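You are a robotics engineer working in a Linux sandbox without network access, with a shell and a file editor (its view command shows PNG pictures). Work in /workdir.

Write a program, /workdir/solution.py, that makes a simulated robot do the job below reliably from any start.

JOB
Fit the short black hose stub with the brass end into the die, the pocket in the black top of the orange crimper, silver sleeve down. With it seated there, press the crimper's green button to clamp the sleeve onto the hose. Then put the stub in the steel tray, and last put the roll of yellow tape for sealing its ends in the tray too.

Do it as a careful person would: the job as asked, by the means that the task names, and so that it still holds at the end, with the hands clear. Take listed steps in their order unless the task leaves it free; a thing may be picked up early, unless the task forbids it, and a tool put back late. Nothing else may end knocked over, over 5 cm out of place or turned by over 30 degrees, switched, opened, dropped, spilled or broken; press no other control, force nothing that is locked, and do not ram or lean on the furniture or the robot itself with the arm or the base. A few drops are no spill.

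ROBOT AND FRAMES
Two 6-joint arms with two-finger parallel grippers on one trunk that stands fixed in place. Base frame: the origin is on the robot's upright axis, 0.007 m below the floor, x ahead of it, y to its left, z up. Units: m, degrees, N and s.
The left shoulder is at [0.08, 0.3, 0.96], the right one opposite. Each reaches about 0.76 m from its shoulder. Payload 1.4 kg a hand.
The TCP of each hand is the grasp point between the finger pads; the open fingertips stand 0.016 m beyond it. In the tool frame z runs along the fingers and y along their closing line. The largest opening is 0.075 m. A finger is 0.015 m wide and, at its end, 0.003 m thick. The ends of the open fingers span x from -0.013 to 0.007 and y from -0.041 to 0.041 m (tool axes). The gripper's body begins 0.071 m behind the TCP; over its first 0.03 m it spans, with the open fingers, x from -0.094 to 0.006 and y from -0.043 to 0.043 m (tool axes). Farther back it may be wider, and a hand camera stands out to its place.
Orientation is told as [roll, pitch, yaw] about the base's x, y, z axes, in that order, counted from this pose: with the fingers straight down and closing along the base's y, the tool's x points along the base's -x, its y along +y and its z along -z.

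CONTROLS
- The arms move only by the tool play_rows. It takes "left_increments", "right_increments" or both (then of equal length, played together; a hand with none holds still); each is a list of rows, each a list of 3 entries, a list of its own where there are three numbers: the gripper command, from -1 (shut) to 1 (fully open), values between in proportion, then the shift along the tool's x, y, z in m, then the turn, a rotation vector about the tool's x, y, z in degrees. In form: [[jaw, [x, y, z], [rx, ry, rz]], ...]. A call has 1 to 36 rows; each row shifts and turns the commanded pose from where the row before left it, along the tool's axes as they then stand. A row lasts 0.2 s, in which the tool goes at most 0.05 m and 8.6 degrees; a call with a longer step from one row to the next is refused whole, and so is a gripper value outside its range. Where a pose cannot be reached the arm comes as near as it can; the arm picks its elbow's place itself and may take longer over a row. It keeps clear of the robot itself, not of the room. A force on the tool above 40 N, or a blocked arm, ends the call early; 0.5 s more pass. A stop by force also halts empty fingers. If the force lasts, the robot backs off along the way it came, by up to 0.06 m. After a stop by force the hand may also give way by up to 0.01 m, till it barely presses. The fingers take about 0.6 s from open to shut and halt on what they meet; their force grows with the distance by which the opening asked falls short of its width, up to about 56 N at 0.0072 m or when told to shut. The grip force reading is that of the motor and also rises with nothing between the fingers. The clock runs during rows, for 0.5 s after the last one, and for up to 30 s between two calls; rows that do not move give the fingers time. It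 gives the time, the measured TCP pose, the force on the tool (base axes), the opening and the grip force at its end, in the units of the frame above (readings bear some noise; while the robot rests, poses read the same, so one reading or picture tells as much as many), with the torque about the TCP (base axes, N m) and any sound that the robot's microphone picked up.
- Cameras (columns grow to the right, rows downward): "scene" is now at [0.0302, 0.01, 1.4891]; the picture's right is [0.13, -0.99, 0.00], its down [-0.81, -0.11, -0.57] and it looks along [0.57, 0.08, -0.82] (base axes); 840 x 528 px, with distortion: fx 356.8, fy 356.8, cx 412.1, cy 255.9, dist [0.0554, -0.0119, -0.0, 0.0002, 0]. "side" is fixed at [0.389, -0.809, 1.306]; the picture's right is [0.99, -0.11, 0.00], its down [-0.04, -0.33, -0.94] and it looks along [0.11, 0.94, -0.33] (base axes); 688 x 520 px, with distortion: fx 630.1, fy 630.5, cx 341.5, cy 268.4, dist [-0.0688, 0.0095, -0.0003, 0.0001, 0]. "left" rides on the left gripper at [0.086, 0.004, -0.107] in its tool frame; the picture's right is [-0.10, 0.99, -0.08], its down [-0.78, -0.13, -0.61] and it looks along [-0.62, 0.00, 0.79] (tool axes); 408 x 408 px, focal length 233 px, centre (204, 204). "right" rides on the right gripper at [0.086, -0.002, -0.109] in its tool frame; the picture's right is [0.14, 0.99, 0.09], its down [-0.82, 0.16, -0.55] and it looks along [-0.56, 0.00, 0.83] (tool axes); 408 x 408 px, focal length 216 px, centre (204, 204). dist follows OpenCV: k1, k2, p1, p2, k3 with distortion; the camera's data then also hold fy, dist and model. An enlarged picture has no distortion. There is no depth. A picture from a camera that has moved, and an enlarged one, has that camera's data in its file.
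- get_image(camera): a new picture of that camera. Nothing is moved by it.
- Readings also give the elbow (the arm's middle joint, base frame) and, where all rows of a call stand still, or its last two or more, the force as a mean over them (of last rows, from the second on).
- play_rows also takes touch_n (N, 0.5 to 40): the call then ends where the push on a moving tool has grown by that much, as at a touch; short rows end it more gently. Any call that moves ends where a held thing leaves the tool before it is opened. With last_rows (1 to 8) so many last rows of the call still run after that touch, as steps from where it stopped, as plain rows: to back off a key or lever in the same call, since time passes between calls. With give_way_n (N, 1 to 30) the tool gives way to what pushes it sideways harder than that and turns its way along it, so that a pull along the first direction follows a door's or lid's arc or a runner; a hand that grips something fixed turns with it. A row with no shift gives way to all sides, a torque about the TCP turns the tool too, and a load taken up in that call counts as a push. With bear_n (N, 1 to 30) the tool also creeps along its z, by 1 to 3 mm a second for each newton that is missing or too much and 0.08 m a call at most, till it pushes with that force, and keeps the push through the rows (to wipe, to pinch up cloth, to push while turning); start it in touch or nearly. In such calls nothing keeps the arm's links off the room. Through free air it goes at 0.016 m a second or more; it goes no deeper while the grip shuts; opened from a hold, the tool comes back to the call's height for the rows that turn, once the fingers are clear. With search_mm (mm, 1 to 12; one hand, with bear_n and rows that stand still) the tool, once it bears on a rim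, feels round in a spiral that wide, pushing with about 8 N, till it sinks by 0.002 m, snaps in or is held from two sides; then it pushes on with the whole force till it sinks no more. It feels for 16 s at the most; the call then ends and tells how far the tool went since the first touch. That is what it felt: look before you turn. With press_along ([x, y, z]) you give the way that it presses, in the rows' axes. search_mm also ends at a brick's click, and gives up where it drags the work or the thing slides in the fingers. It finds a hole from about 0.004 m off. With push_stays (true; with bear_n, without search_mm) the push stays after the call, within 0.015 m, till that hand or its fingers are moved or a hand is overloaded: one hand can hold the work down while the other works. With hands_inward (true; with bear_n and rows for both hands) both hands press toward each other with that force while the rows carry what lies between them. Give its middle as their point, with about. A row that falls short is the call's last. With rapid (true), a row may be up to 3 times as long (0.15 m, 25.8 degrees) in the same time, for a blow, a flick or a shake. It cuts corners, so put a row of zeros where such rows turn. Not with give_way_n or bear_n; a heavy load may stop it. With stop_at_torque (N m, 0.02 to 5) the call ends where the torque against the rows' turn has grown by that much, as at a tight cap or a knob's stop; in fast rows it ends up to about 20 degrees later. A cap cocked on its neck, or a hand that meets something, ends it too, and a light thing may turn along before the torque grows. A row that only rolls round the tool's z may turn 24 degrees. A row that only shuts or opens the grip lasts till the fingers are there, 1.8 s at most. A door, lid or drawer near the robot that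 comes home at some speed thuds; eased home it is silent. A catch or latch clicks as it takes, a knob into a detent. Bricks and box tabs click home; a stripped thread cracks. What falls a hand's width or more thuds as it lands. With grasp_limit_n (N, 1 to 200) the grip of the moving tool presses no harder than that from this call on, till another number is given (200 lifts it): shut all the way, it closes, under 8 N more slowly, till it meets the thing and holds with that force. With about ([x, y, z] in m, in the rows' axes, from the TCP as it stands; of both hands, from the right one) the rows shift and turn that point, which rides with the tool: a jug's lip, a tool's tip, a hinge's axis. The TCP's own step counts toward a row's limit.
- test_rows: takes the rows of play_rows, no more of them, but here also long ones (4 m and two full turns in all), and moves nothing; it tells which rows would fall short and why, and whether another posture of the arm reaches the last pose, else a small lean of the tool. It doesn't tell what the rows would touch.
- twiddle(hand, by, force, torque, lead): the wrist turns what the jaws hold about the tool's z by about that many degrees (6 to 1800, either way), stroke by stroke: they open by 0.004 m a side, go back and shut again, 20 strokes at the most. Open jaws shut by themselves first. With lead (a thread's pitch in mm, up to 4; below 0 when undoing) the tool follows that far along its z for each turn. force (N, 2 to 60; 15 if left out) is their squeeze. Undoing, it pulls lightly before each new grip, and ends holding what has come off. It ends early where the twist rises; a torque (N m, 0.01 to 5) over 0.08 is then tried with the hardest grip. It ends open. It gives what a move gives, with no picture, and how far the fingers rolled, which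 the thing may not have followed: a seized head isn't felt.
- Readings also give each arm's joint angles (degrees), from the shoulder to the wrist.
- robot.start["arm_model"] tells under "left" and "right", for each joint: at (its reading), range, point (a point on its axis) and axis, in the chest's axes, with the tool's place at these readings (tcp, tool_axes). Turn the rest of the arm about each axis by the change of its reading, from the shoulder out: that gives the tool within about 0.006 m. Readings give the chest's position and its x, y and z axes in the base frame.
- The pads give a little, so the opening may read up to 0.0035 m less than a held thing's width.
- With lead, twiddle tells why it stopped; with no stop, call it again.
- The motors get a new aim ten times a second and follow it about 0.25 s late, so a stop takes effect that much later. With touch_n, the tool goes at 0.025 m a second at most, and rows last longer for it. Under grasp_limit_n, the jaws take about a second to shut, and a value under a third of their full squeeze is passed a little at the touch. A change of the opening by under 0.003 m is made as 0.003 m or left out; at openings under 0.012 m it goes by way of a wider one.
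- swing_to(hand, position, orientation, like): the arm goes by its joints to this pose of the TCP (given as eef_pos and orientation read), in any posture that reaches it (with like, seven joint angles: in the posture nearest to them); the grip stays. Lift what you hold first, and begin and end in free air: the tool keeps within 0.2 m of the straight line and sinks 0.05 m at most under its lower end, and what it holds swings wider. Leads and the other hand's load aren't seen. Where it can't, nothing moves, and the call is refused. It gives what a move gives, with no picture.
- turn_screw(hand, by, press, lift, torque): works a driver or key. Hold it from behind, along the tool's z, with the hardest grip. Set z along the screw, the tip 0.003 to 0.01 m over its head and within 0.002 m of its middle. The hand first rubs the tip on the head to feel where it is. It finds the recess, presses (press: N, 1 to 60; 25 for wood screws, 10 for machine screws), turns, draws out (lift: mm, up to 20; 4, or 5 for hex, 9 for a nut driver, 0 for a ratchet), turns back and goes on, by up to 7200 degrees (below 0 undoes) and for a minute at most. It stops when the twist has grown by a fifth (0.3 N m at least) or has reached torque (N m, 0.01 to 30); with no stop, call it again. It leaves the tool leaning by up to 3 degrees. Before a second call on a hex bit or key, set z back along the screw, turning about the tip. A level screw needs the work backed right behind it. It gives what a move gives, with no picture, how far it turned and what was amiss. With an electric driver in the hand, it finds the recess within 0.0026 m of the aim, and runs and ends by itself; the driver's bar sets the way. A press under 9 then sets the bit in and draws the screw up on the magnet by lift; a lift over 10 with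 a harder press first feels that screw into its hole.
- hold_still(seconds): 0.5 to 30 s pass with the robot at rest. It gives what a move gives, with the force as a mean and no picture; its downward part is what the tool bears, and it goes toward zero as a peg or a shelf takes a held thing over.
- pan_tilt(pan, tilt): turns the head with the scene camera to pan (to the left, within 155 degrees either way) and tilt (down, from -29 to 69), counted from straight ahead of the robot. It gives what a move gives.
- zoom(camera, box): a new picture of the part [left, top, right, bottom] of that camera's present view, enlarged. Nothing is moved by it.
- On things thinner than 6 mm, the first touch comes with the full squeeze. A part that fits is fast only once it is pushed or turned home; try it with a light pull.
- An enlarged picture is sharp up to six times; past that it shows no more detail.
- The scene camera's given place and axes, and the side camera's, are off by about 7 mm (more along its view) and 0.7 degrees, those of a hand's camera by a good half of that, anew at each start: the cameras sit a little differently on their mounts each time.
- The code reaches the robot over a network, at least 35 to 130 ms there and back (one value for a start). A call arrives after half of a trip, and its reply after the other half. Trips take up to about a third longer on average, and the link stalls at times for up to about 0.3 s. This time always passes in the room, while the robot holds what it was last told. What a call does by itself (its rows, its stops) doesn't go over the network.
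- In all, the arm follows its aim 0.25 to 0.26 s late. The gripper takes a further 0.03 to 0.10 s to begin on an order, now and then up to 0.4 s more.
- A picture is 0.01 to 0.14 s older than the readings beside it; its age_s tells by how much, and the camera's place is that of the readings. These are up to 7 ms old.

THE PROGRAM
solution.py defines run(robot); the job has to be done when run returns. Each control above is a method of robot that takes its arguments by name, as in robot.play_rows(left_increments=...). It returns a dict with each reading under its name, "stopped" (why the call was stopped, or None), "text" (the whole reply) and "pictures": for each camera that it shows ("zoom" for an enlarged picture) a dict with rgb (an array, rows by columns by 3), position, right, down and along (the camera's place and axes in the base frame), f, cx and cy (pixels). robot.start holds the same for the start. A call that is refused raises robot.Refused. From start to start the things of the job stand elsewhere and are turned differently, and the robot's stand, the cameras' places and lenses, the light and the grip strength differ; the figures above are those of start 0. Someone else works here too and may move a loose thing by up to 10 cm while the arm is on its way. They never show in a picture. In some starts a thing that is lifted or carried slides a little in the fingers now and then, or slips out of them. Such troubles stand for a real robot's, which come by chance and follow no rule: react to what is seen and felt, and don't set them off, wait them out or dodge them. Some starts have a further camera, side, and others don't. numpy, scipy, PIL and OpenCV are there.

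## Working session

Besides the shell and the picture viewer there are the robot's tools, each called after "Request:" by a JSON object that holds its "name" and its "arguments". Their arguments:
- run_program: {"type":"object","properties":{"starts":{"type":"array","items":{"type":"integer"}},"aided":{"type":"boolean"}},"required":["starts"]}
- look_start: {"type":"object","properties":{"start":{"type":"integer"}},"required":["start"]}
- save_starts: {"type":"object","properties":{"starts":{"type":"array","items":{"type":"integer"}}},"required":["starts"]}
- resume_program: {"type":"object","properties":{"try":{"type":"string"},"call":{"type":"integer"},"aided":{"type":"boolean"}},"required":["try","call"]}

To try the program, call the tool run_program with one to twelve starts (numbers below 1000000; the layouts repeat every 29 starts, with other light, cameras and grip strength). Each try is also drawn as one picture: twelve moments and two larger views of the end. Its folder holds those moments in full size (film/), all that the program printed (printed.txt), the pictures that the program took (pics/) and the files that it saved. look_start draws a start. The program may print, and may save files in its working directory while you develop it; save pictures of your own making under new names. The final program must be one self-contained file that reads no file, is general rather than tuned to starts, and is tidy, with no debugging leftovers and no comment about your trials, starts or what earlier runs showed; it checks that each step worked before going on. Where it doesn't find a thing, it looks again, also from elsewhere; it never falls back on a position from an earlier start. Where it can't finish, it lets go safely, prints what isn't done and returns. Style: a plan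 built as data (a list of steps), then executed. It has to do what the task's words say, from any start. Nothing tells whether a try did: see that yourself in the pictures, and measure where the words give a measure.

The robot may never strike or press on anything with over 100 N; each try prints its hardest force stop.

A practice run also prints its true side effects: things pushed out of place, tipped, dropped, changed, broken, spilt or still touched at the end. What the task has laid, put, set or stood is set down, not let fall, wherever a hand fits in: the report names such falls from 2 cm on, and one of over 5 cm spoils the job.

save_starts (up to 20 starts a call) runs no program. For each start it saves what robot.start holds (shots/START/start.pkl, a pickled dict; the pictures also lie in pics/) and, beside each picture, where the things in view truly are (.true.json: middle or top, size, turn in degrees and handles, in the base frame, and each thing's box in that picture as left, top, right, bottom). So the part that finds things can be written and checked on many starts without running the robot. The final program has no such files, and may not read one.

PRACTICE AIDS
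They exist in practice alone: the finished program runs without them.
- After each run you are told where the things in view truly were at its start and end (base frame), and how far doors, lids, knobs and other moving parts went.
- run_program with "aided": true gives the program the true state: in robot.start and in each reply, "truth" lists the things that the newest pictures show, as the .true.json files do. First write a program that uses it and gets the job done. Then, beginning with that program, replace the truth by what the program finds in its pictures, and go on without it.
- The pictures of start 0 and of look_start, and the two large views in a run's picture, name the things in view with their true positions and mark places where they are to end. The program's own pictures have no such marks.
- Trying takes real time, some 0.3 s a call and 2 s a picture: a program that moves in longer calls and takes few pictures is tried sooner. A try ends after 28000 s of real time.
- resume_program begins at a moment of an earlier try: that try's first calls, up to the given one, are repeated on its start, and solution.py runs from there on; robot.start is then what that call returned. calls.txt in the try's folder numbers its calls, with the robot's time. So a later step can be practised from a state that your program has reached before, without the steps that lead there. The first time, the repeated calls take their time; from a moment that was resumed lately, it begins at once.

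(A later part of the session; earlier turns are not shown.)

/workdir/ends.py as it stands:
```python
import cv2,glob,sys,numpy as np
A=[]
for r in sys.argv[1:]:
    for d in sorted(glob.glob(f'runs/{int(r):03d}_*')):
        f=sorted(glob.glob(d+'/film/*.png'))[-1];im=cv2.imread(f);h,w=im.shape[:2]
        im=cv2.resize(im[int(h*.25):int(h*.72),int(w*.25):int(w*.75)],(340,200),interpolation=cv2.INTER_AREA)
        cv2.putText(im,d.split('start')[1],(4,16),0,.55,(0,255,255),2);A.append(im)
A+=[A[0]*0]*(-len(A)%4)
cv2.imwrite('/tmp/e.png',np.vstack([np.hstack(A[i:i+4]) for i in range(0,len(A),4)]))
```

View /tmp/e.png

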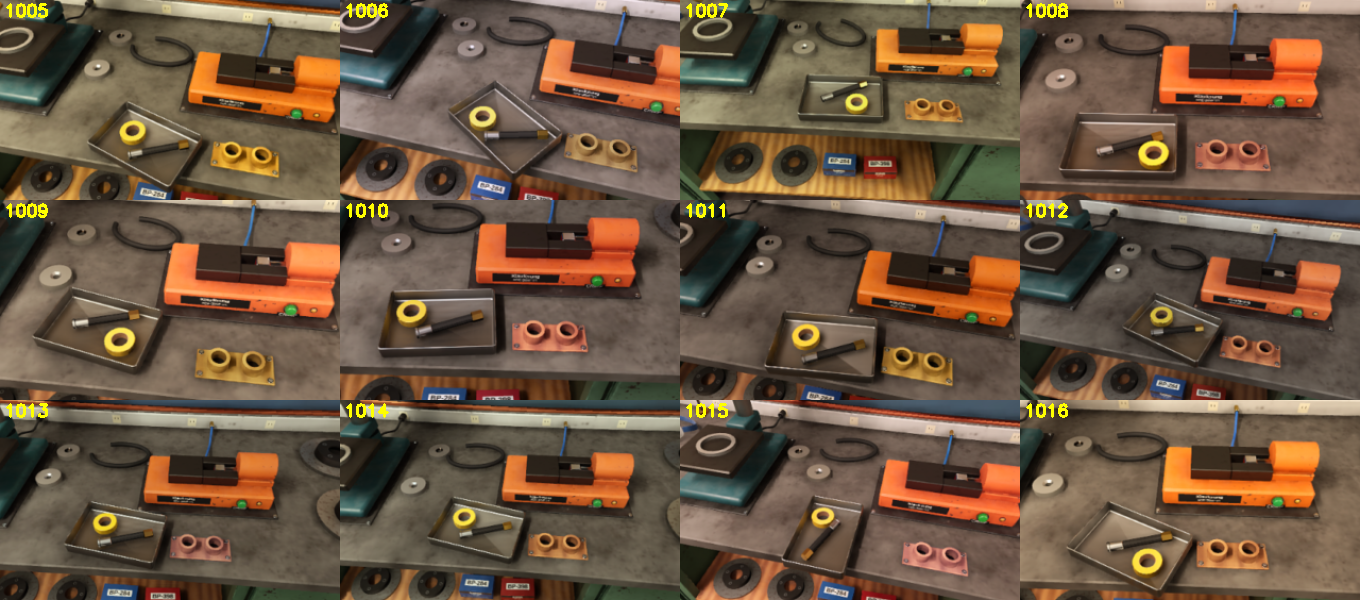

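Request:
{"name": "run_program", "arguments": {"starts": [1017,1018,1019,1020,1021,1022,1023,1024,1025]}}

```text
start 1017: the program ran to its end; ended at 272 s after 168 calls; force stops 0; side effects: none; picture: runs/044_start1017/film.png
truly, at the start (base frame, m): hydraulic hose stub middle [0.58, -0.174, 0.959], turned -86.0 degrees; crimp button middle [0.736, -0.315, 0.914], slid to -0.0 (shut 0.0, open 0.004); parts tray middle [0.579, 0.058, 0.895], turned -151.0 degrees; electrical tape roll middle [0.54, 0.239, 0.887], turned 54.0 degrees; wheel spacer middle [0.751, 0.287, 0.886], turned 134.0 degrees; crimper jaw middle [0.828, -0.239, 0.957], slid to 0.0 (shut 0.0, open 0.018); drill chuck middle [0.686, 0.485, 1.169], turned to 0.0 degrees (shut 0.0, open 360.0)
truly, at the end (base frame, m): hydraulic hose stub middle [0.602, 0.071, 0.893], turned 70.0 degrees; crimp button middle [0.736, -0.315, 0.914], slid to -0.0 (shut 0.0, open 0.004); parts tray middle [0.58, 0.058, 0.895], turned -151.0 degrees; electrical tape roll middle [0.523, 0.034, 0.891], turned 51.0 degrees; drill chuck middle [0.686, 0.485, 1.169], turned to 0.0 degrees (shut 0.0, open 360.0); drill press switch middle [0.624, 0.478, 1.348], turned to -0.0 degrees (shut 0.0, open 90.0)
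truly, parts that move: crimp button slides from 0 (shut) to 4 (open) mm: -0 at the start, -0 to 4 on the way, -0 at the end; crimper jaw slides from 0 (shut) to 18 (open) mm: 0 at the start, 0 to 13.8 on the way, 0.6 at the end; drill chuck turns from 0 (shut) to 360 (open) degrees: 0 at the start, 0 to 0 on the way, 0 at the end; drill press switch turns from 0 (shut) to 90 (open) degrees: -0 at the start, -0 to -0 on the way, -0 at the end; drill quill slides from 0 (shut) to 85 (open) mm: -0 at the start, -0 to -0 on the way, -0 at the end; drill feed lever turns from 0 (shut) to 85 (open) degrees: -0 at the start, -0 to -0 on the way, -0 at the end
Done: check the hands' cameras.
Done: find the crimper.
Done: calibrate the arms.
Done: find the tray, the tape and the stub.
Done: pick up the stub.
Done: seat the stub in the die.
Done: bring the hand to the button.
Done: see that the stub is seated.
Done: press the green button.
Done: see that the stub stayed seated.
Done: take the clamped stub.
Done: lay the stub in the tray.
Done: see that the stub is in the tray.
Done: find the tape and bring it in reach.
Done: pick up the tape.
Done: lay the tape in the tray.
Done: see that the tape is in the tray.
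Done: clear the hands.

start 1018: the program ran to its end; ended at 241 s after 156 calls; force stops 0; side effects: none; picture: runs/044_start1018/film.png
truly, at the start (base frame, m): hydraulic hose stub middle [0.491, -0.063, 0.953], turned -87.0 degrees; crimp button middle [0.638, -0.21, 0.908], slid to -0.0 (shut 0.0, open 0.004); parts tray middle [0.465, 0.121, 0.89], turned -72.0 degrees; electrical tape roll middle [0.431, 0.418, 0.882], turned -45.0 degrees; crimper jaw middle [0.733, -0.139, 0.951], slid to 0.0 (shut 0.0, open 0.018); rusty brake rotor middle [0.647, -0.626, 0.89], turned 111.0 degrees; wheel spacer middle [0.725, 0.333, 0.88], turned 133.0 degrees
truly, at the end (base frame, m): hydraulic hose stub middle [0.451, 0.094, 0.888], turned -149.0 degrees; crimp button middle [0.638, -0.21, 0.908], slid to -0.0 (shut 0.0, open 0.004); parts tray middle [0.464, 0.121, 0.89], turned -72.0 degrees; electrical tape roll middle [0.468, 0.18, 0.886], turned -70.0 degrees; drill chuck middle [0.628, 0.591, 1.164], turned to 0.0 degrees (shut 0.0, open 360.0); drill press switch middle [0.565, 0.587, 1.342], turned to 0.0 degrees (shut 0.0, open 90.0); drill quill middle [0.628, 0.591, 1.287], slid to -0.0 (shut 0.0, open 0.085)
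truly, parts that move: crimp button slides from 0 (shut) to 4 (open) mm: -0 at the start, -0 to 3.2 on the way, -0 at the end; crimper jaw slides from 0 (shut) to 18 (open) mm: 0 at the start, 0 to 14.1 on the way, 0.7 at the end; drill chuck turns from 0 (shut) to 360 (open) degrees: 0 at the start, 0 to 0 on the way, 0 at the end; drill press switch turns from 0 (shut) to 90 (open) degrees: 0 at the start, 0 to 0 on the way, 0 at the end; drill quill slides from 0 (shut) to 85 (open) mm: -0 at the start, -0 to -0 on the way, -0 at the end; drill feed lever turns from 0 (shut) to 85 (open) degrees: -0 at the start, -0 to -0 on the way, -0 at the end
Done: check the hands' cameras.
Done: find the crimper.
Done: calibrate the arms.
Done: find the tray, the tape and the stub.
Done: pick up the stub.
Done: seat the stub in the die.
Done: bring the hand to the button.
Done: see that the stub is seated.
Done: press the green button.
Done: see that the stub stayed seated.
Done: take the clamped stub.
Done: lay the stub in the tray.
Done: see that the stub is in the tray.
Done: find the tape and bring it in reach.
Done: pick up the tape.
Done: lay the tape in the tray.
Done: see that the tape is in the tray.
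Done: clear the hands.

start 1019: the program ran to its end; ended at 233 s after 159 calls; force stops 0; side effects: none; picture: runs/044_start1019/film.png
truly, at the start (base frame, m): hydraulic hose stub middle [0.46, -0.037, 0.951], turned -84.0 degrees; crimp button middle [0.59, -0.2, 0.906], slid to -0.0 (shut 0.0, open 0.004); parts tray middle [0.491, 0.147, 0.888], turned 92.0 degrees; electrical tape roll middle [0.514, 0.402, 0.88], turned 76.0 degrees; rusty brake rotor middle [0.514, -0.592, 0.888], turned 120.0 degrees; wheel spacer middle [0.704, 0.419, 0.878], turned 117.0 degrees; crimper jaw middle [0.692, -0.139, 0.949], slid to 0.0 (shut 0.0, open 0.018)
truly, at the end (base frame, m): hydraulic hose stub middle [0.477, 0.121, 0.886], turned -161.0 degrees; crimper die top [0.694, -0.105, 0.93], turned -93.0 degrees; crimp button middle [0.59, -0.2, 0.906], slid to -0.0 (shut 0.0, open 0.004); parts tray middle [0.491, 0.147, 0.888], turned 92.0 degrees; electrical tape roll middle [0.512, 0.204, 0.884], turned 79.0 degrees; rusty brake rotor middle [0.514, -0.592, 0.888], turned 120.0 degrees; drill press switch middle [0.602, 0.6, 1.34], turned to -0.0 degrees (shut 0.0, open 90.0); drill chuck middle [0.665, 0.597, 1.162], turned to 0.0 degrees (shut 0.0, open 360.0)
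truly, parts that move: crimp button slides from 0 (shut) to 4 (open) mm: -0 at the start, -0 to 4 on the way, -0 at the end; crimper jaw slides from 0 (shut) to 18 (open) mm: 0 at the start, 0 to 14.2 on the way, 0.7 at the end; drill press switch turns from 0 (shut) to 90 (open) degrees: -0 at the start, -0 to -0 on the way, -0 at the end; drill chuck turns from 0 (shut) to 360 (open) degrees: 0 at the start, 0 to 0 on the way, 0 at the end; drill quill slides from 0 (shut) to 85 (open) mm: -0 at the start, -0 to -0 on the way, -0 at the end; drill feed lever turns from 0 (shut) to 85 (open) degrees: -0 at the start, -0 to -0 on the way, -0 at the end
Done: check the hands' cameras.
Done: find the crimper.
Done: calibrate the arms.
Done: find the tray, the tape and the stub.
Done: pick up the stub.
Done: seat the stub in the die.
Done: bring the hand to the button.
Done: see that the stub is seated.
Done: press the green button.
Done: see that the stub stayed seated.
Done: take the clamped stub.
Done: lay the stub in the tray.
Done: see that the stub is in the tray.
Done: find the tape and bring it in reach.
Done: pick up the tape.
Done: lay the tape in the tray.
Done: see that the tape is in the tray.
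Done: clear the hands.

start 1020: the program ran to its end; ended at 229 s after 155 calls; force stops 0; side effects: none; picture: runs/044_start1020/film.png
truly, at the start (base frame, m): hydraulic hose stub middle [0.476, -0.087, 0.966], turned -100.0 degrees; crimp button middle [0.604, -0.249, 0.921], slid to -0.0 (shut 0.0, open 0.004); parts tray middle [0.492, 0.113, 0.902], turned -88.0 degrees; electrical tape roll middle [0.462, 0.322, 0.894], turned -155.0 degrees; rusty brake rotor middle [0.529, -0.58, 0.903], turned 94.0 degrees; crimper jaw middle [0.707, -0.189, 0.964], slid to 0.0 (shut 0.0, open 0.018)
truly, at the end (base frame, m): hydraulic hose stub middle [0.475, 0.09, 0.9], turned -163.0 degrees; crimp button middle [0.604, -0.249, 0.921], slid to -0.0 (shut 0.0, open 0.004); parts tray middle [0.494, 0.118, 0.902], turned -86.0 degrees; electrical tape roll middle [0.507, 0.168, 0.898], turned -178.0 degrees; rusty brake rotor middle [0.529, -0.58, 0.903], turned 94.0 degrees
truly, parts that move: crimp button slides from 0 (shut) to 4 (open) mm: -0 at the start, -0 to 4 on the way, -0 at the end; crimper jaw slides from 0 (shut) to 18 (open) mm: 0 at the start, 0 to 14.1 on the way, 0.7 at the end; drill chuck turns from 0 (shut) to 360 (open) degrees: 0 at the start, 0 to 0 on the way, 0 at the end; drill press switch turns from 0 (shut) to 90 (open) degrees: -0 at the start, -0 to -0 on the way, -0 at the end; drill quill slides from 0 (shut) to 85 (open) mm: -0 at the start, -0 to -0 on the way, -0 at the end
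Done: check the hands' cameras.
Done: find the crimper.
Done: calibrate the arms.
Done: find the tray, the tape and the stub.
Done: pick up the stub.
Done: seat the stub in the die.
Done: bring the hand to the button.
Done: see that the stub is seated.
Done: press the green button.
Done: see that the stub stayed seated.
Done: take the clamped stub.
Done: lay the stub in the tray.
Done: see that the stub is in the tray.
Done: find the tape and bring it in reach.
Done: pick up the tape.
Done: lay the tape in the tray.
Done: see that the tape is in the tray.
Done: clear the hands.

start 1021: the program ran to its end; ended at 305 s after 178 calls; force stops 0; side effects: none; picture: runs/044_start1021/film.png
truly, at the start (base frame, m): hydraulic hose stub middle [0.48, -0.041, 0.955], turned -75.0 degrees; crimper die top [0.721, -0.091, 0.934], turned -89.0 degrees; crimp button middle [0.623, -0.192, 0.91], slid to -0.0 (shut 0.0, open 0.004); parts tray middle [0.497, 0.205, 0.892], turned -16.0 degrees; electrical tape roll middle [0.545, 0.385, 0.884], turned -123.0 degrees; rusty brake rotor middle [0.552, -0.554, 0.892], turned 38.0 degrees; wheel spacer middle [0.703, 0.389, 0.882], turned 136.0 degrees
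truly, at the end (base frame, m): hydraulic hose stub middle [0.476, 0.212, 0.89], turned 59.0 degrees; crimp button middle [0.623, -0.192, 0.91], slid to -0.0 (shut 0.0, open 0.004); parts tray middle [0.498, 0.205, 0.892], turned -16.0 degrees; electrical tape roll middle [0.57, 0.211, 0.888], turned -101.0 degrees; rusty brake rotor middle [0.552, -0.554, 0.892], turned 38.0 degrees; drill chuck middle [0.65, 0.608, 1.166], turned to 0.0 degrees (shut 0.0, open 360.0); drill press switch middle [0.588, 0.607, 1.344], turned to 0.0 degrees (shut 0.0, open 90.0); drill quill middle [0.65, 0.608, 1.289], slid to -0.0 (shut 0.0, open 0.085)
truly, parts that move: crimp button slides from 0 (shut) to 4 (open) mm: -0 at the start, -0 to 4 on the way, -0 at the end; drill chuck turns from 0 (shut) to 360 (open) degrees: 0 at the start, 0 to 0 on the way, 0 at the end; drill press switch turns from 0 (shut) to 90 (open) degrees: 0 at the start, 0 to 0 on the way, 0 at the end; drill quill slides from 0 (shut) to 85 (open) mm: -0 at the start, -0 to -0 on the way, -0 at the end; drill feed lever turns from 0 (shut) to 85 (open) degrees: -0 at the start, -0 to -0 on the way, -0 at the end; crimper jaw slides from 0 (shut) to 18 (open) mm: 0 at the start, 0 to 14.2 on the way, 0.7 at the end
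Done: check the hands' cameras.
Done: find the crimper.
Done: calibrate the arms.
Done: find the tray, the tape and the stub.
Done: pick up the stub.
Done: seat the stub in the die.
Done: bring the hand to the button.
Done: see that the stub is seated.
Done: press the green button.
Done: see that the stub stayed seated.
Done: take the clamped stub.
Done: lay the stub in the tray.
Done: see that the stub is in the tray.
Done: find the tape and bring it in reach.
Could not pick up the tape: the roll is no longer where it was.
Done: find the tape and bring it in reach.
Done: pick up the tape.
Done: lay the tape in the tray.
Done: see that the tape is in the tray.
Done: clear the hands.

start 1022: the program ran to its end; ended at 228 s after 154 calls; force stops 0; side effects: none; picture: runs/044_start1022/film.png
truly, at the start (base frame, m): hydraulic hose stub middle [0.437, -0.139, 0.967], turned -103.0 degrees; crimper die top [0.668, -0.226, 0.946], turned -97.0 degrees; crimp button middle [0.557, -0.313, 0.922], slid to -0.0 (shut 0.0, open 0.004); parts tray middle [0.457, 0.066, 0.904], turned 67.0 degrees; electrical tape roll middle [0.512, 0.28, 0.896], turned 134.0 degrees; crimper jaw middle [0.664, -0.26, 0.965], slid to 0.0 (shut 0.0, open 0.018); rusty brake rotor middle [0.458, -0.63, 0.904], turned 43.0 degrees; wheel spacer middle [0.726, 0.204, 0.894], turned 122.0 degrees
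truly, at the end (base frame, m): hydraulic hose stub middle [0.447, 0.037, 0.902], turned -163.0 degrees; crimper die top [0.668, -0.226, 0.946], turned -97.0 degrees; crimp button middle [0.557, -0.313, 0.922], slid to -0.0 (shut 0.0, open 0.004); parts tray middle [0.457, 0.066, 0.904], turned 67.0 degrees; electrical tape roll middle [0.485, 0.11, 0.9], turned 119.0 degrees; rusty brake rotor middle [0.458, -0.63, 0.904], turned 43.0 degrees; drill chuck middle [0.693, 0.476, 1.178], turned to 0.0 degrees (shut 0.0, open 360.0); drill press switch middle [0.631, 0.484, 1.356], turned to -0.0 degrees (shut 0.0, open 90.0)
truly, parts that move: crimp button slides from 0 (shut) to 4 (open) mm: -0 at the start, -0 to 4 on the way, -0 at the end; crimper jaw slides from 0 (shut) to 18 (open) mm: 0 at the start, 0 to 14.2 on the way, 0.7 at the end; drill chuck turns from 0 (shut) to 360 (open) degrees: 0 at the start, 0 to 0 on the way, 0 at the end; drill press switch turns from 0 (shut) to 90 (open) degrees: -0 at the start, -0 to -0 on the way, -0 at the end; drill quill slides from 0 (shut) to 85 (open) mm: -0 at the start, -0 to -0 on the way, -0 at the end; drill feed lever turns from 0 (shut) to 85 (open) degrees: -0 at the start, -0 to -0 on the way, -0 at the end
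Done: check the hands' cameras.
Done: find the crimper.
Done: calibrate the arms.
Done: find the tray, the tape and the stub.
Done: pick up the stub.
Done: seat the stub in the die.
Done: bring the hand to the button.
Done: see that the stub is seated.
Done: press the green button.
Done: see that the stub stayed seated.
Done: take the clamped stub.
Done: lay the stub in the tray.
Done: see that the stub is in the tray.
Done: find the tape and bring it in reach.
Done: pick up the tape.
Done: lay the tape in the tray.
Done: see that the tape is in the tray.
Done: clear the hands.

start 1023: the program ran to its end; ended at 304 s after 215 calls; force stops 0; side effects: none; picture: runs/044_start1023/film.png
truly, at the start (base frame, m): hydraulic hose stub middle [0.466, -0.046, 0.951], turned -94.0 degrees; crimp button middle [0.613, -0.199, 0.906], slid to -0.0 (shut 0.0, open 0.004); parts tray middle [0.471, 0.145, 0.888], turned -86.0 degrees; electrical tape roll middle [0.445, 0.351, 0.88], turned -85.0 degrees; wheel spacer middle [0.699, 0.402, 0.878], turned 81.0 degrees; rusty brake rotor middle [0.585, -0.618, 0.888], turned 111.0 degrees; crimper jaw middle [0.709, -0.129, 0.949], slid to 0.0 (shut 0.0, open 0.018)
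truly, at the end (base frame, m): hydraulic hose stub middle [0.443, 0.115, 0.886], turned -159.0 degrees; crimp button middle [0.613, -0.199, 0.906], slid to -0.0 (shut 0.0, open 0.004); parts tray middle [0.471, 0.145, 0.888], turned -86.0 degrees; electrical tape roll middle [0.486, 0.19, 0.884], turned -139.0 degrees; drill chuck middle [0.617, 0.602, 1.162], turned to 0.0 degrees (shut 0.0, open 360.0); drill press switch middle [0.554, 0.599, 1.34], turned to 0.0 degrees (shut 0.0, open 90.0); rusty brake rotor middle [0.585, -0.618, 0.888], turned 111.0 degrees; drill quill middle [0.617, 0.602, 1.285], slid to -0.0 (shut 0.0, open 0.085)
truly, parts that move: crimp button slides from 0 (shut) to 4 (open) mm: -0 at the start, -0 to 4 on the way, -0 at the end; crimper jaw slides from 0 (shut) to 18 (open) mm: 0 at the start, 0 to 14.2 on the way, 0.7 at the end; drill chuck turns from 0 (shut) to 360 (open) degrees: 0 at the start, 0 to 0 on the way, 0 at the end; drill press switch turns from 0 (shut) to 90 (open) degrees: 0 at the start, 0 to 0 on the way, 0 at the end; drill quill slides from 0 (shut) to 85 (open) mm: -0 at the start, -0 to -0 on the way, -0 at the end; drill feed lever turns from 0 (shut) to 85 (open) degrees: -0 at the start, -0 to -0 on the way, -0 at the end
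Done: check the hands' cameras.
Done: find the crimper.
Done: calibrate the arms.
Done: find the tray, the tape and the stub.
Done: pick up the stub.
Done: seat the stub in the die.
Done: bring the hand to the button.
Done: see that the stub is seated.
Done: press the green button.
Done: see that the stub stayed seated.
Done: take the clamped stub.
Done: lay the stub in the tray.
Done: see that the stub is in the tray.
Done: find the tape and bring it in reach.
Could not pick up the tape: the roll slipped out of the fingers.
Done: find the tape and bring it in reach.
Could not pick up the tape: the roll is no longer where it was.
Done: find the tape and bring it in reach.
Done: pick up the tape.
Done: lay the tape in the tray.
Done: see that the tape is in the tray.
Done: clear the hands.

start 1024: the program ran to its end; ended at 247 s after 157 calls; force stops 0; side effects: none; picture: runs/044_start1024/film.png
truly, at the start (base frame, m): hydraulic hose stub middle [0.456, -0.03, 0.96], turned -89.0 degrees; crimper die top [0.697, -0.074, 0.939], turned -88.0 degrees; crimp button middle [0.6, -0.176, 0.915], slid to -0.0 (shut 0.0, open 0.004); parts tray middle [0.508, 0.22, 0.896], turned 4.0 degrees; electrical tape roll middle [0.471, 0.437, 0.888], turned -133.0 degrees; rusty brake rotor middle [0.529, -0.515, 0.897], turned 55.0 degrees; wheel spacer middle [0.646, 0.415, 0.887], turned 105.0 degrees; crimper jaw middle [0.698, -0.108, 0.958], slid to 0.0 (shut 0.0, open 0.018)
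truly, at the end (base frame, m): hydraulic hose stub middle [0.497, 0.245, 0.894], turned -111.0 degrees; crimp button middle [0.6, -0.176, 0.915], slid to -0.0 (shut 0.0, open 0.004); parts tray middle [0.508, 0.22, 0.896], turned 5.0 degrees; electrical tape roll middle [0.447, 0.195, 0.892], turned -178.0 degrees; rusty brake rotor middle [0.529, -0.515, 0.897], turned 55.0 degrees; drill chuck middle [0.617, 0.624, 1.171], turned to 0.0 degrees (shut 0.0, open 360.0); drill press switch middle [0.555, 0.623, 1.349], turned to 0.0 degrees (shut 0.0, open 90.0); drill quill middle [0.617, 0.624, 1.294], slid to -0.0 (shut 0.0, open 0.085)
truly, parts that move: crimp button slides from 0 (shut) to 4 (open) mm: -0 at the start, -0 to 4 on the way, -0 at the end; crimper jaw slides from 0 (shut) to 18 (open) mm: 0 at the start, 0 to 13.5 on the way, 0.6 at the end; drill chuck turns from 0 (shut) to 360 (open) degrees: 0 at the start, 0 to 0 on the way, 0 at the end; drill press switch turns from 0 (shut) to 90 (open) degrees: 0 at the start, 0 to 0 on the way, 0 at the end; drill quill slides from 0 (shut) to 85 (open) mm: -0 at the start, -0 to -0 on the way, -0 at the end; drill feed lever turns from 0 (shut) to 85 (open) degrees: -0 at the start, -0 to -0 on the way, -0 at the end
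Done: check the hands' cameras.
Done: find the crimper.
Done: calibrate the arms.
Done: find the tray, the tape and the stub.
Done: pick up the stub.
Done: seat the stub in the die.
Done: bring the hand to the button.
Done: see that the stub is seated.
Done: press the green button.
Done: see that the stub stayed seated.
Done: take the clamped stub.
Done: lay the stub in the tray.
Done: see that the stub is in the tray.
Done: find the tape and bring it in reach.
Done: pick up the tape.
Done: lay the tape in the tray.
Done: see that the tape is in the tray.
Done: clear the hands.

start 1025: the program ran to its end; ended at 272 s after 191 calls; force stops 0; side effects: none; picture: runs/044_start1025/film.png
truly, at the start (base frame, m): hydraulic hose stub middle [0.549, -0.117, 0.969], turned -84.0 degrees; crimp button middle [0.672, -0.28, 0.924], slid to -0.0 (shut 0.0, open 0.004); parts tray middle [0.56, 0.088, 0.905], turned -82.0 degrees; electrical tape roll middle [0.672, 0.335, 0.897], turned 131.0 degrees; crimper jaw middle [0.777, -0.225, 0.967], slid to 0.0 (shut 0.0, open 0.018); rusty brake rotor middle [0.629, -0.659, 0.906], turned 33.0 degrees
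truly, at the end (base frame, m): hydraulic hose stub middle [0.576, 0.068, 0.903], turned -130.0 degrees; crimp button middle [0.672, -0.28, 0.924], slid to -0.0 (shut 0.0, open 0.004); parts tray middle [0.56, 0.086, 0.905], turned -82.0 degrees; electrical tape roll middle [0.572, 0.149, 0.901], turned 138.0 degrees
truly, parts that move: crimp button slides from 0 (shut) to 4 (open) mm: -0 at the start, -0 to 3 on the way, -0 at the end; crimper jaw slides from 0 (shut) to 18 (open) mm: 0 at the start, 0 to 13.4 on the way, 0.8 at the end; drill chuck turns from 0 (shut) to 360 (open) degrees: 0 at the start, 0 to 0 on the way, 0 at the end; drill quill slides from 0 (shut) to 85 (open) mm: -0 at the start, -0 to -0 on the way, -0 at the end; drill press switch turns from 0 (shut) to 90 (open) degrees: -0 at the start, -0 to -0 on the way, -0 at the end
Done: check the hands' cameras.
Done: find the crimper.
Done: calibrate the arms.
Done: find the tray, the tape and the stub.
Could not pick up the stub: the stub slipped out of the fingers.
Done: pick up the stub.
Done: seat the stub in the die.
Done: bring the hand to the button.
Done: see that the stub is seated.
Done: press the green button.
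Done: see that the stub stayed seated.
Done: take the clamped stub.
Done: lay the stub in the tray.
Done: see that the stub is in the tray.
Done: find the tape and bring it in reach.
Done: pick up the tape.
Done: lay the tape in the tray.
Done: see that the tape is in the tray.
Done: clear the hands.
```

Request:
{"name": "run_program", "arguments": {"starts": [1026,1027,1028,1029,1030,1031,1032,1033]}}

```text
start 1026: the program ran to its end; ended at 241 s after 149 calls; force stops 0; side effects: none; picture: runs/045_start1026/film.png
truly, at the start (base frame, m): hydraulic hose stub middle [0.424, -0.011, 0.962], turned -74.0 degrees; crimper die top [0.663, -0.047, 0.941], turned -86.0 degrees; crimp button middle [0.571, -0.154, 0.917], slid to -0.0 (shut 0.0, open 0.004); parts tray middle [0.459, 0.246, 0.899], turned -3.0 degrees; electrical tape roll middle [0.363, 0.478, 0.891], turned -151.0 degrees; rusty brake rotor middle [0.575, -0.481, 0.899], turned 138.0 degrees; drill chuck middle [0.556, 0.647, 1.173], turned to 0.0 degrees (shut 0.0, open 360.0); wheel spacer middle [0.604, 0.421, 0.889], turned 64.0 degrees; crimper jaw middle [0.666, -0.082, 0.96], slid to 0.0 (shut 0.0, open 0.018); drill press switch middle [0.494, 0.643, 1.351], turned to -0.0 degrees (shut 0.0, open 90.0)
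truly, at the end (base frame, m): hydraulic hose stub middle [0.459, 0.235, 0.897], turned 66.0 degrees; crimp button middle [0.571, -0.154, 0.917], slid to -0.0 (shut 0.0, open 0.004); parts tray middle [0.459, 0.247, 0.899], turned -3.0 degrees; electrical tape roll middle [0.524, 0.266, 0.895], turned -128.0 degrees; drill chuck middle [0.556, 0.647, 1.173], turned to 0.0 degrees (shut 0.0, open 360.0); drill press switch middle [0.494, 0.643, 1.351], turned to -0.0 degrees (shut 0.0, open 90.0); rusty brake rotor middle [0.575, -0.481, 0.899], turned 138.0 degrees; drill quill middle [0.556, 0.647, 1.296], slid to -0.0 (shut 0.0, open 0.085); wheel spacer middle [0.604, 0.421, 0.889], turned 64.0 degrees
truly, parts that move: crimp button slides from 0 (shut) to 4 (open) mm: -0 at the start, -0 to 4 on the way, -0 at the end; drill chuck turns from 0 (shut) to 360 (open) degrees: 0 at the start, 0 to 0 on the way, 0 at the end; crimper jaw slides from 0 (shut) to 18 (open) mm: 0 at the start, 0 to 14.2 on the way, 0.7 at the end; drill press switch turns from 0 (shut) to 90 (open) degrees: -0 at the start, -0 to -0 on the way, -0 at the end; drill quill slides from 0 (shut) to 85 (open) mm: -0 at the start, -0 to -0 on the way, -0 at the end; drill feed lever turns from 0 (shut) to 85 (open) degrees: -0 at the start, -0 to -0 on the way, -0 at the end
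Done: check the hands' cameras.
Done: find the crimper.
Done: calibrate the arms.
Done: find the tray, the tape and the stub.
Done: pick up the stub.
Done: seat the stub in the die.
Done: bring the hand to the button.
Done: see that the stub is seated.
Done: press the green button.
Done: see that the stub stayed seated.
Done: take the clamped stub.
Done: lay the stub in the tray.
Done: see that the stub is in the tray.
Done: find the tape and bring it in reach.
Done: pick up the tape.
Done: lay the tape in the tray.
Done: see that the tape is in the tray.
Done: clear the hands.

start 1027: the program ran to its end; ended at 325 s after 189 calls; force stops 0; side effects: none; picture: runs/045_start1027/film.png
truly, at the start (base frame, m): hydraulic hose stub middle [0.466, -0.06, 0.969], turned -95.0 degrees; crimp button middle [0.588, -0.229, 0.924], slid to -0.0 (shut 0.0, open 0.004); parts tray middle [0.526, 0.207, 0.906], turned 165.0 degrees; electrical tape roll middle [0.581, 0.385, 0.898], turned -24.0 degrees; rusty brake rotor middle [0.514, -0.635, 0.906], turned 130.0 degrees; crimper jaw middle [0.693, -0.173, 0.967], slid to 0.0 (shut 0.0, open 0.018); wheel spacer middle [0.74, 0.31, 0.896], turned 36.0 degrees
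truly, at the end (base frame, m): hydraulic hose stub middle [0.527, 0.245, 0.904], turned -121.0 degrees; crimp button middle [0.588, -0.229, 0.924], slid to -0.0 (shut 0.0, open 0.004); parts tray middle [0.527, 0.208, 0.906], turned 164.0 degrees; electrical tape roll middle [0.466, 0.212, 0.902], turned -95.0 degrees; rusty brake rotor middle [0.514, -0.635, 0.906], turned 130.0 degrees; drill press switch middle [0.644, 0.57, 1.358], turned to -0.0 degrees (shut 0.0, open 90.0)
truly, parts that move: crimp button slides from 0 (shut) to 4 (open) mm: -0 at the start, -0 to 3.1 on the way, -0 at the end; crimper jaw slides from 0 (shut) to 18 (open) mm: 0 at the start, 0 to 13.5 on the way, 0.8 at the end; drill chuck turns from 0 (shut) to 360 (open) degrees: 0 at the start, 0 to 0 on the way, 0 at the end; drill press switch turns from 0 (shut) to 90 (open) degrees: -0 at the start, -0 to -0 on the way, -0 at the end; drill quill slides from 0 (shut) to 85 (open) mm: -0 at the start, -0 to -0 on the way, -0 at the end
Done: check the hands' cameras.
Done: find the crimper.
Done: calibrate the arms.
Done: find the tray, the tape and the stub.
Done: pick up the stub.
Done: seat the stub in the die.
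Done: bring the hand to the button.
Done: see that the stub is seated.
Done: press the green button.
Done: see that the stub stayed seated.
Done: take the clamped stub.
Done: lay the stub in the tray.
Done: see that the stub is in the tray.
Done: find the tape and bring it in reach.
Could not pick up the tape: the roll slipped out of the fingers.
Done: find the tape and bring it in reach.
Done: pick up the tape.
Done: lay the tape in the tray.
Done: see that the tape is in the tray.
Done: clear the hands.

start 1028: the program ran to its end; ended at 267 s after 182 calls; force stops 0; side effects: none; picture: runs/045_start1028/film.png
truly, at the start (base frame, m): hydraulic hose stub middle [0.493, -0.034, 0.954], turned -78.0 degrees; crimper die top [0.739, -0.067, 0.933], turned -84.0 degrees; crimp button middle [0.65, -0.177, 0.909], slid to -0.0 (shut 0.0, open 0.004); parts tray middle [0.508, 0.185, 0.891], turned 94.0 degrees; electrical tape roll middle [0.456, 0.39, 0.883], turned 11.0 degrees; rusty brake rotor middle [0.608, -0.546, 0.891], turned 54.0 degrees; wheel spacer middle [0.702, 0.388, 0.881], turned 109.0 degrees; crimper jaw middle [0.742, -0.101, 0.952], slid to 0.0 (shut 0.0, open 0.018)
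truly, at the end (base frame, m): hydraulic hose stub middle [0.507, 0.158, 0.889], turned -150.0 degrees; crimper die top [0.739, -0.067, 0.933], turned -84.0 degrees; crimp button middle [0.65, -0.177, 0.909], slid to -0.0 (shut 0.0, open 0.004); parts tray middle [0.508, 0.186, 0.891], turned 94.0 degrees; electrical tape roll middle [0.528, 0.241, 0.887], turned 3.0 degrees; drill chuck middle [0.605, 0.623, 1.165], turned to 0.0 degrees (shut 0.0, open 360.0); drill press switch middle [0.543, 0.616, 1.343], turned to 0.0 degrees (shut 0.0, open 90.0); drill quill middle [0.605, 0.623, 1.288], slid to -0.0 (shut 0.0, open 0.085); rusty brake rotor middle [0.608, -0.546, 0.891], turned 54.0 degrees
truly, parts that move: crimp button slides from 0 (shut) to 4 (open) mm: -0 at the start, -0 to 3.7 on the way, -0 at the end; crimper jaw slides from 0 (shut) to 18 (open) mm: 0 at the start, 0 to 14.1 on the way, 0.7 at the end; drill chuck turns from 0 (shut) to 360 (open) degrees: 0 at the start, 0 to 0 on the way, 0 at the end; drill press switch turns from 0 (shut) to 90 (open) degrees: 0 at the start, 0 to 0 on the way, 0 at the end; drill quill slides from 0 (shut) to 85 (open) mm: -0 at the start, -0 to -0 on the way, -0 at the end; drill feed lever turns from 0 (shut) to 85 (open) degrees: -0 at the start, -0 to -0 on the way, -0 at the end
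Done: check the hands' cameras.
Done: find the crimper.
Done: calibrate the arms.
Done: find the tray, the tape and the stub.
Done: pick up the stub.
Done: seat the stub in the die.
Done: bring the hand to the button.
Done: see that the stub is seated.
Done: press the green button.
Done: see that the stub stayed seated.
Done: take the clamped stub.
Done: lay the stub in the tray.
Done: see that the stub is in the tray.
Done: find the tape and bring it in reach.
Could not pick up the tape: the roll is no longer where it was.
Done: find the tape and bring it in reach.
Done: pick up the tape.
Done: lay the tape in the tray.
Done: see that the tape is in the tray.
Done: clear the hands.

start 1029: the program ran to its end; ended at 230 s after 163 calls; force stops 0; side effects: none; picture: runs/045_start1029/film.png
truly, at the start (base frame, m): hydraulic hose stub middle [0.485, -0.098, 0.963], turned -97.0 degrees; crimper die top [0.721, -0.167, 0.942], turned -93.0 degrees; crimp button middle [0.617, -0.262, 0.918], slid to -0.0 (shut 0.0, open 0.004); parts tray middle [0.522, 0.094, 0.899], turned 80.0 degrees; electrical tape roll middle [0.464, 0.308, 0.891], turned -130.0 degrees; wheel spacer middle [0.754, 0.355, 0.89], turned 138.0 degrees; crimper jaw middle [0.719, -0.201, 0.961], slid to 0.0 (shut 0.0, open 0.018); rusty brake rotor middle [0.517, -0.691, 0.9], turned 127.0 degrees
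truly, at the end (base frame, m): hydraulic hose stub middle [0.501, 0.068, 0.897], turned -167.0 degrees; crimper die top [0.721, -0.167, 0.942], turned -93.0 degrees; crimp button middle [0.617, -0.262, 0.918], slid to -0.0 (shut 0.0, open 0.004); parts tray middle [0.52, 0.094, 0.899], turned 79.0 degrees; electrical tape roll middle [0.544, 0.14, 0.895], turned -145.0 degrees; rusty brake rotor middle [0.517, -0.691, 0.9], turned 127.0 degrees; drill press switch middle [0.63, 0.538, 1.352], turned to 0.0 degrees (shut 0.0, open 90.0); drill chuck middle [0.693, 0.535, 1.173], turned to 0.0 degrees (shut 0.0, open 360.0)
truly, parts that move: crimp button slides from 0 (shut) to 4 (open) mm: -0 at the start, -0 to 4 on the way, -0 at the end; crimper jaw slides from 0 (shut) to 18 (open) mm: 0 at the start, 0 to 14 on the way, 0.7 at the end; drill press switch turns from 0 (shut) to 90 (open) degrees: 0 at the start, 0 to 0 on the way, 0 at the end; drill chuck turns from 0 (shut) to 360 (open) degrees: 0 at the start, 0 to 0 on the way, 0 at the end; drill quill slides from 0 (shut) to 85 (open) mm: -0 at the start, -0 to -0 on the way, -0 at the end; drill feed lever turns from 0 (shut) to 85 (open) degrees: -0 at the start, -0 to -0 on the way, -0 at the end
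Done: check the hands' cameras.
Done: find the crimper.
Done: calibrate the arms.
Done: find the tray, the tape and the stub.
Done: pick up the stub.
Done: seat the stub in the die.
Done: bring the hand to the button.
Done: see that the stub is seated.
Done: press the green button.
Done: see that the stub stayed seated.
Done: take the clamped stub.
Done: lay the stub in the tray.
Done: see that the stub is in the tray.
Done: find the tape and bring it in reach.
Done: pick up the tape.
Done: lay the tape in the tray.
Done: see that the tape is in the tray.
Done: clear the hands.

start 1030: the program ran to its end; ended at 226 s after 154 calls; force stops 0; side effects: none; picture: runs/045_start1030/film.png
truly, at the start (base frame, m): hydraulic hose stub middle [0.473, -0.106, 0.959], turned -103.0 degrees; crimper die top [0.705, -0.179, 0.938], turned -94.0 degrees; crimp button middle [0.599, -0.271, 0.914], slid to -0.0 (shut 0.0, open 0.004); parts tray middle [0.518, 0.093, 0.895], turned 77.0 degrees; electrical tape roll middle [0.523, 0.336, 0.887], turned 68.0 degrees; wheel spacer middle [0.745, 0.262, 0.886], turned 68.0 degrees; crimper jaw middle [0.703, -0.213, 0.957], slid to 0.0 (shut 0.0, open 0.018); rusty brake rotor middle [0.514, -0.7, 0.896], turned 124.0 degrees
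truly, at the end (base frame, m): hydraulic hose stub middle [0.505, 0.066, 0.893], turned -165.0 degrees; crimp button middle [0.599, -0.271, 0.914], slid to -0.0 (shut 0.0, open 0.004); parts tray middle [0.518, 0.093, 0.895], turned 77.0 degrees; electrical tape roll middle [0.547, 0.139, 0.891], turned 52.0 degrees; rusty brake rotor middle [0.514, -0.7, 0.896], turned 124.0 degrees; drill press switch middle [0.637, 0.528, 1.348], turned to 0.0 degrees (shut 0.0, open 90.0)
truly, parts that move: crimp button slides from 0 (shut) to 4 (open) mm: -0 at the start, -0 to 4 on the way, -0 at the end; crimper jaw slides from 0 (shut) to 18 (open) mm: 0 at the start, 0 to 13.9 on the way, 0.7 at the end; drill press switch turns from 0 (shut) to 90 (open) degrees: 0 at the start, 0 to 0 on the way, 0 at the end; drill chuck turns from 0 (shut) to 360 (open) degrees: 0 at the start, 0 to 0 on the way, 0 at the end; drill quill slides from 0 (shut) to 85 (open) mm: -0 at the start, -0 to -0 on the way, -0 at the end; drill feed lever turns from 0 (shut) to 85 (open) degrees: -0 at the start, -0 to -0 on the way, -0 at the end
Done: check the hands' cameras.
Done: find the crimper.
Done: calibrate the arms.
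Done: find the tray, the tape and the stub.
Done: pick up the stub.
Done: seat the stub in the die.
Done: bring the hand to the button.
Done: see that the stub is seated.
Done: press the green button.
Done: see that the stub stayed seated.
Done: take the clamped stub.
Done: lay the stub in the tray.
Done: see that the stub is in the tray.
Done: find the tape and bring it in reach.
Done: pick up the tape.
Done: lay the tape in the tray.
Done: see that the tape is in the tray.
Done: clear the hands.

start 1031: the program ran to its end; ended at 238 s after 147 calls; force stops 0; side effects: none; picture: runs/045_start1031/film.png
truly, at the start (base frame, m): hydraulic hose stub middle [0.477, -0.027, 0.961], turned -93.0 degrees; crimp button middle [0.608, -0.189, 0.916], slid to -0.0 (shut 0.0, open 0.004); parts tray middle [0.526, 0.209, 0.898], turned 0.0 degrees; electrical tape roll middle [0.479, 0.359, 0.89], turned -139.0 degrees; rusty brake rotor middle [0.561, -0.509, 0.898], turned 53.0 degrees; wheel spacer middle [0.709, 0.336, 0.888], turned 115.0 degrees; crimper jaw middle [0.711, -0.128, 0.959], slid to 0.0 (shut 0.0, open 0.018)
truly, at the end (base frame, m): hydraulic hose stub middle [0.521, 0.233, 0.896], turned -107.0 degrees; crimp button middle [0.608, -0.189, 0.916], slid to -0.0 (shut 0.0, open 0.004); parts tray middle [0.526, 0.208, 0.898], turned 0.0 degrees; electrical tape roll middle [0.467, 0.18, 0.894], turned 139.0 degrees; rusty brake rotor middle [0.561, -0.509, 0.898], turned 53.0 degrees
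truly, parts that move: crimp button slides from 0 (shut) to 4 (open) mm: -0 at the start, -0 to 4 on the way, -0 at the end; crimper jaw slides from 0 (shut) to 18 (open) mm: 0 at the start, 0 to 13.4 on the way, 0.7 at the end; drill chuck turns from 0 (shut) to 360 (open) degrees: 0 at the start, 0 to 0 on the way, 0 at the end
Done: check the hands' cameras.
Done: find the crimper.
Done: calibrate the arms.
Done: find the tray, the tape and the stub.
Done: pick up the stub.
Done: seat the stub in the die.
Done: bring the hand to the button.
Done: see that the stub is seated.
Done: press the green button.
Done: see that the stub stayed seated.
Done: take the clamped stub.
Done: lay the stub in the tray.
Done: see that the stub is in the tray.
Done: find the tape and bring it in reach.
Done: pick up the tape.
Done: lay the tape in the tray.
Done: see that the tape is in the tray.
Done: clear the hands.

start 1032: the program ran to its end; ended at 252 s after 165 calls; force stops 0; side effects: none; picture: runs/045_start1032/film.png
truly, at the start (base frame, m): hydraulic hose stub middle [0.43, -0.107, 0.97], turned -87.0 degrees; crimper die top [0.668, -0.179, 0.949], turned -93.0 degrees; crimp button middle [0.563, -0.273, 0.925], slid to -0.0 (shut 0.0, open 0.004); parts tray middle [0.484, 0.087, 0.906], turned 85.0 degrees; electrical tape roll middle [0.434, 0.341, 0.898], turned -168.0 degrees; wheel spacer middle [0.656, 0.317, 0.897], turned 142.0 degrees; crimper jaw middle [0.666, -0.213, 0.968], slid to 0.0 (shut 0.0, open 0.018); rusty brake rotor middle [0.513, -0.631, 0.907], turned 74.0 degrees
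truly, at the end (base frame, m): hydraulic hose stub middle [0.466, 0.065, 0.904], turned -165.0 degrees; crimper die top [0.668, -0.179, 0.949], turned -93.0 degrees; crimp button middle [0.563, -0.273, 0.925], slid to -0.0 (shut 0.0, open 0.004); parts tray middle [0.482, 0.088, 0.906], turned 85.0 degrees; electrical tape roll middle [0.506, 0.137, 0.902], turned -179.0 degrees; rusty brake rotor middle [0.513, -0.631, 0.907], turned 74.0 degrees; drill chuck middle [0.649, 0.524, 1.181], turned to 0.0 degrees (shut 0.0, open 360.0); drill press switch middle [0.587, 0.527, 1.359], turned to 0.0 degrees (shut 0.0, open 90.0); drill quill middle [0.649, 0.524, 1.304], slid to -0.0 (shut 0.0, open 0.085)
truly, parts that move: crimp button slides from 0 (shut) to 4 (open) mm: -0 at the start, -0 to 4 on the way, -0 at the end; crimper jaw slides from 0 (shut) to 18 (open) mm: 0 at the start, 0 to 14.1 on the way, 0.7 at the end; drill chuck turns from 0 (shut) to 360 (open) degrees: 0 at the start, 0 to 0 on the way, 0 at the end; drill press switch turns from 0 (shut) to 90 (open) degrees: 0 at the start, 0 to 0 on the way, 0 at the end; drill quill slides from 0 (shut) to 85 (open) mm: -0 at the start, -0 to -0 on the way, -0 at the end; drill feed lever turns from 0 (shut) to 85 (open) degrees: -0 at the start, -0 to -0 on the way, -0 at the end
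Done: check the hands' cameras.
Done: find the crimper.
Done: calibrate the arms.
Done: find the tray, the tape and the stub.
Done: pick up the stub.
Done: seat the stub in the die.
Done: bring the hand to the button.
Done: see that the stub is seated.
Done: press the green button.
Done: see that the stub stayed seated.
Done: take the clamped stub.
Done: lay the stub in the tray.
Done: see that the stub is in the tray.
Done: find the tape and bring it in reach.
Could not pick up the tape: the roll is no longer where it was.
Done: find the tape and bring it in reach.
Done: pick up the tape.
Done: lay the tape in the tray.
Done: see that the tape is in the tray.
Done: clear the hands.

start 1033: the program ran to its end; ended at 254 s after 177 calls; force stops 0; side effects: none; picture: runs/045_start1033/film.png
truly, at the start (base frame, m): hydraulic hose stub middle [0.441, 0.012, 0.969], turned -84.0 degrees; crimp button middle [0.59, -0.136, 0.924], slid to -0.0 (shut 0.0, open 0.004); parts tray middle [0.422, 0.196, 0.905], turned 85.0 degrees; electrical tape roll middle [0.442, 0.396, 0.897], turned -19.0 degrees; rusty brake rotor middle [0.605, -0.526, 0.906], turned 58.0 degrees; wheel spacer middle [0.624, 0.434, 0.896], turned 113.0 degrees; drill chuck middle [0.578, 0.665, 1.18], turned to 0.0 degrees (shut 0.0, open 360.0)
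truly, at the end (base frame, m): hydraulic hose stub middle [0.42, 0.179, 0.903], turned -151.0 degrees; crimp button middle [0.59, -0.136, 0.924], slid to -0.0 (shut 0.0, open 0.004); parts tray middle [0.422, 0.197, 0.905], turned 85.0 degrees; electrical tape roll middle [0.451, 0.248, 0.901], turned -35.0 degrees; drill chuck middle [0.578, 0.665, 1.18], turned to 0.0 degrees (shut 0.0, open 360.0); drill press switch middle [0.515, 0.661, 1.358], turned to 0.0 degrees (shut 0.0, open 90.0); drill quill middle [0.578, 0.665, 1.303], slid to -0.0 (shut 0.0, open 0.085); rusty brake rotor middle [0.605, -0.526, 0.906], turned 58.0 degrees; wheel spacer middle [0.624, 0.434, 0.896], turned 113.0 degrees
truly, parts that move: crimp button slides from 0 (shut) to 4 (open) mm: -0 at the start, -0 to 4 on the way, -0 at the end; drill chuck turns from 0 (shut) to 360 (open) degrees: 0 at the start, 0 to 0 on the way, 0 at the end; drill press switch turns from 0 (shut) to 90 (open) degrees: 0 at the start, 0 to 0 on the way, 0 at the end; drill quill slides from 0 (shut) to 85 (open) mm: -0 at the start, -0 to -0 on the way, -0 at the end; crimper jaw slides from 0 (shut) to 18 (open) mm: 0 at the start, 0 to 13.5 on the way, 0.8 at the end
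Done: check the hands' cameras.
Done: find the crimper.
Done: calibrate the arms.
Done: find the tray, the tape and the stub.
Done: pick up the stub.
Done: seat the stub in the die.
Done: bring the hand to the button.
Done: see that the stub is seated.
Done: press the green button.
Done: see that the stub stayed seated.
Done: take the clamped stub.
Done: lay the stub in the tray.
Done: see that the stub is in the tray.
Done: find the tape and bring it in reach.
Could not pick up the tape: the roll is no longer where it was.
Done: find the tape and bring it in reach.
Done: pick up the tape.
Done: lay the tape in the tray.
Done: see that the tape is in the tray.
Done: clear the hands.
```

```bash
cd /workdir && python3 ends.py 44 45 && cmp solution.py runs/045_start1033/solution.py && echo same-file && grep -H "Could not\|Not done" runs/04[345]_*/printed.txt | sed 's/runs\///;s/\/printed.txt//' ; grep -n "open(\|pickle\|truth\|imwrite\|^import\|^from" solution.py
```

```text
same-file
043_start1010:Could not seat the stub in the die: the sleeve caught on the die's edge.
043_start1010:Could not pick up the tape: the roll slipped out of the fingers.
044_start1021:Could not pick up the tape: the roll is no longer where it was.
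044_start1023:Could not pick up the tape: the roll slipped out of the fingers.
044_start1023:Could not pick up the tape: the roll is no longer where it was.
044_start1025:Could not pick up the stub: the stub slipped out of the fingers.
045_start1027:Could not pick up the tape: the roll slipped out of the fingers.
045_start1028:Could not pick up the tape: the roll is no longer where it was.
045_start1032:Could not pick up the tape: the roll is no longer where it was.
045_start1033:Could not pick up the tape: the roll is no longer where it was.
7:import collections
8:import contextlib
9:import functools
10:import itertools
12:import cv2
13:import numpy as np
14:from scipy import ndimage
15:from scipy.optimize import differential_evolution, least_squares
16:from scipy.spatial import ConvexHull
17:from scipy.spatial.transform import Rotation
```

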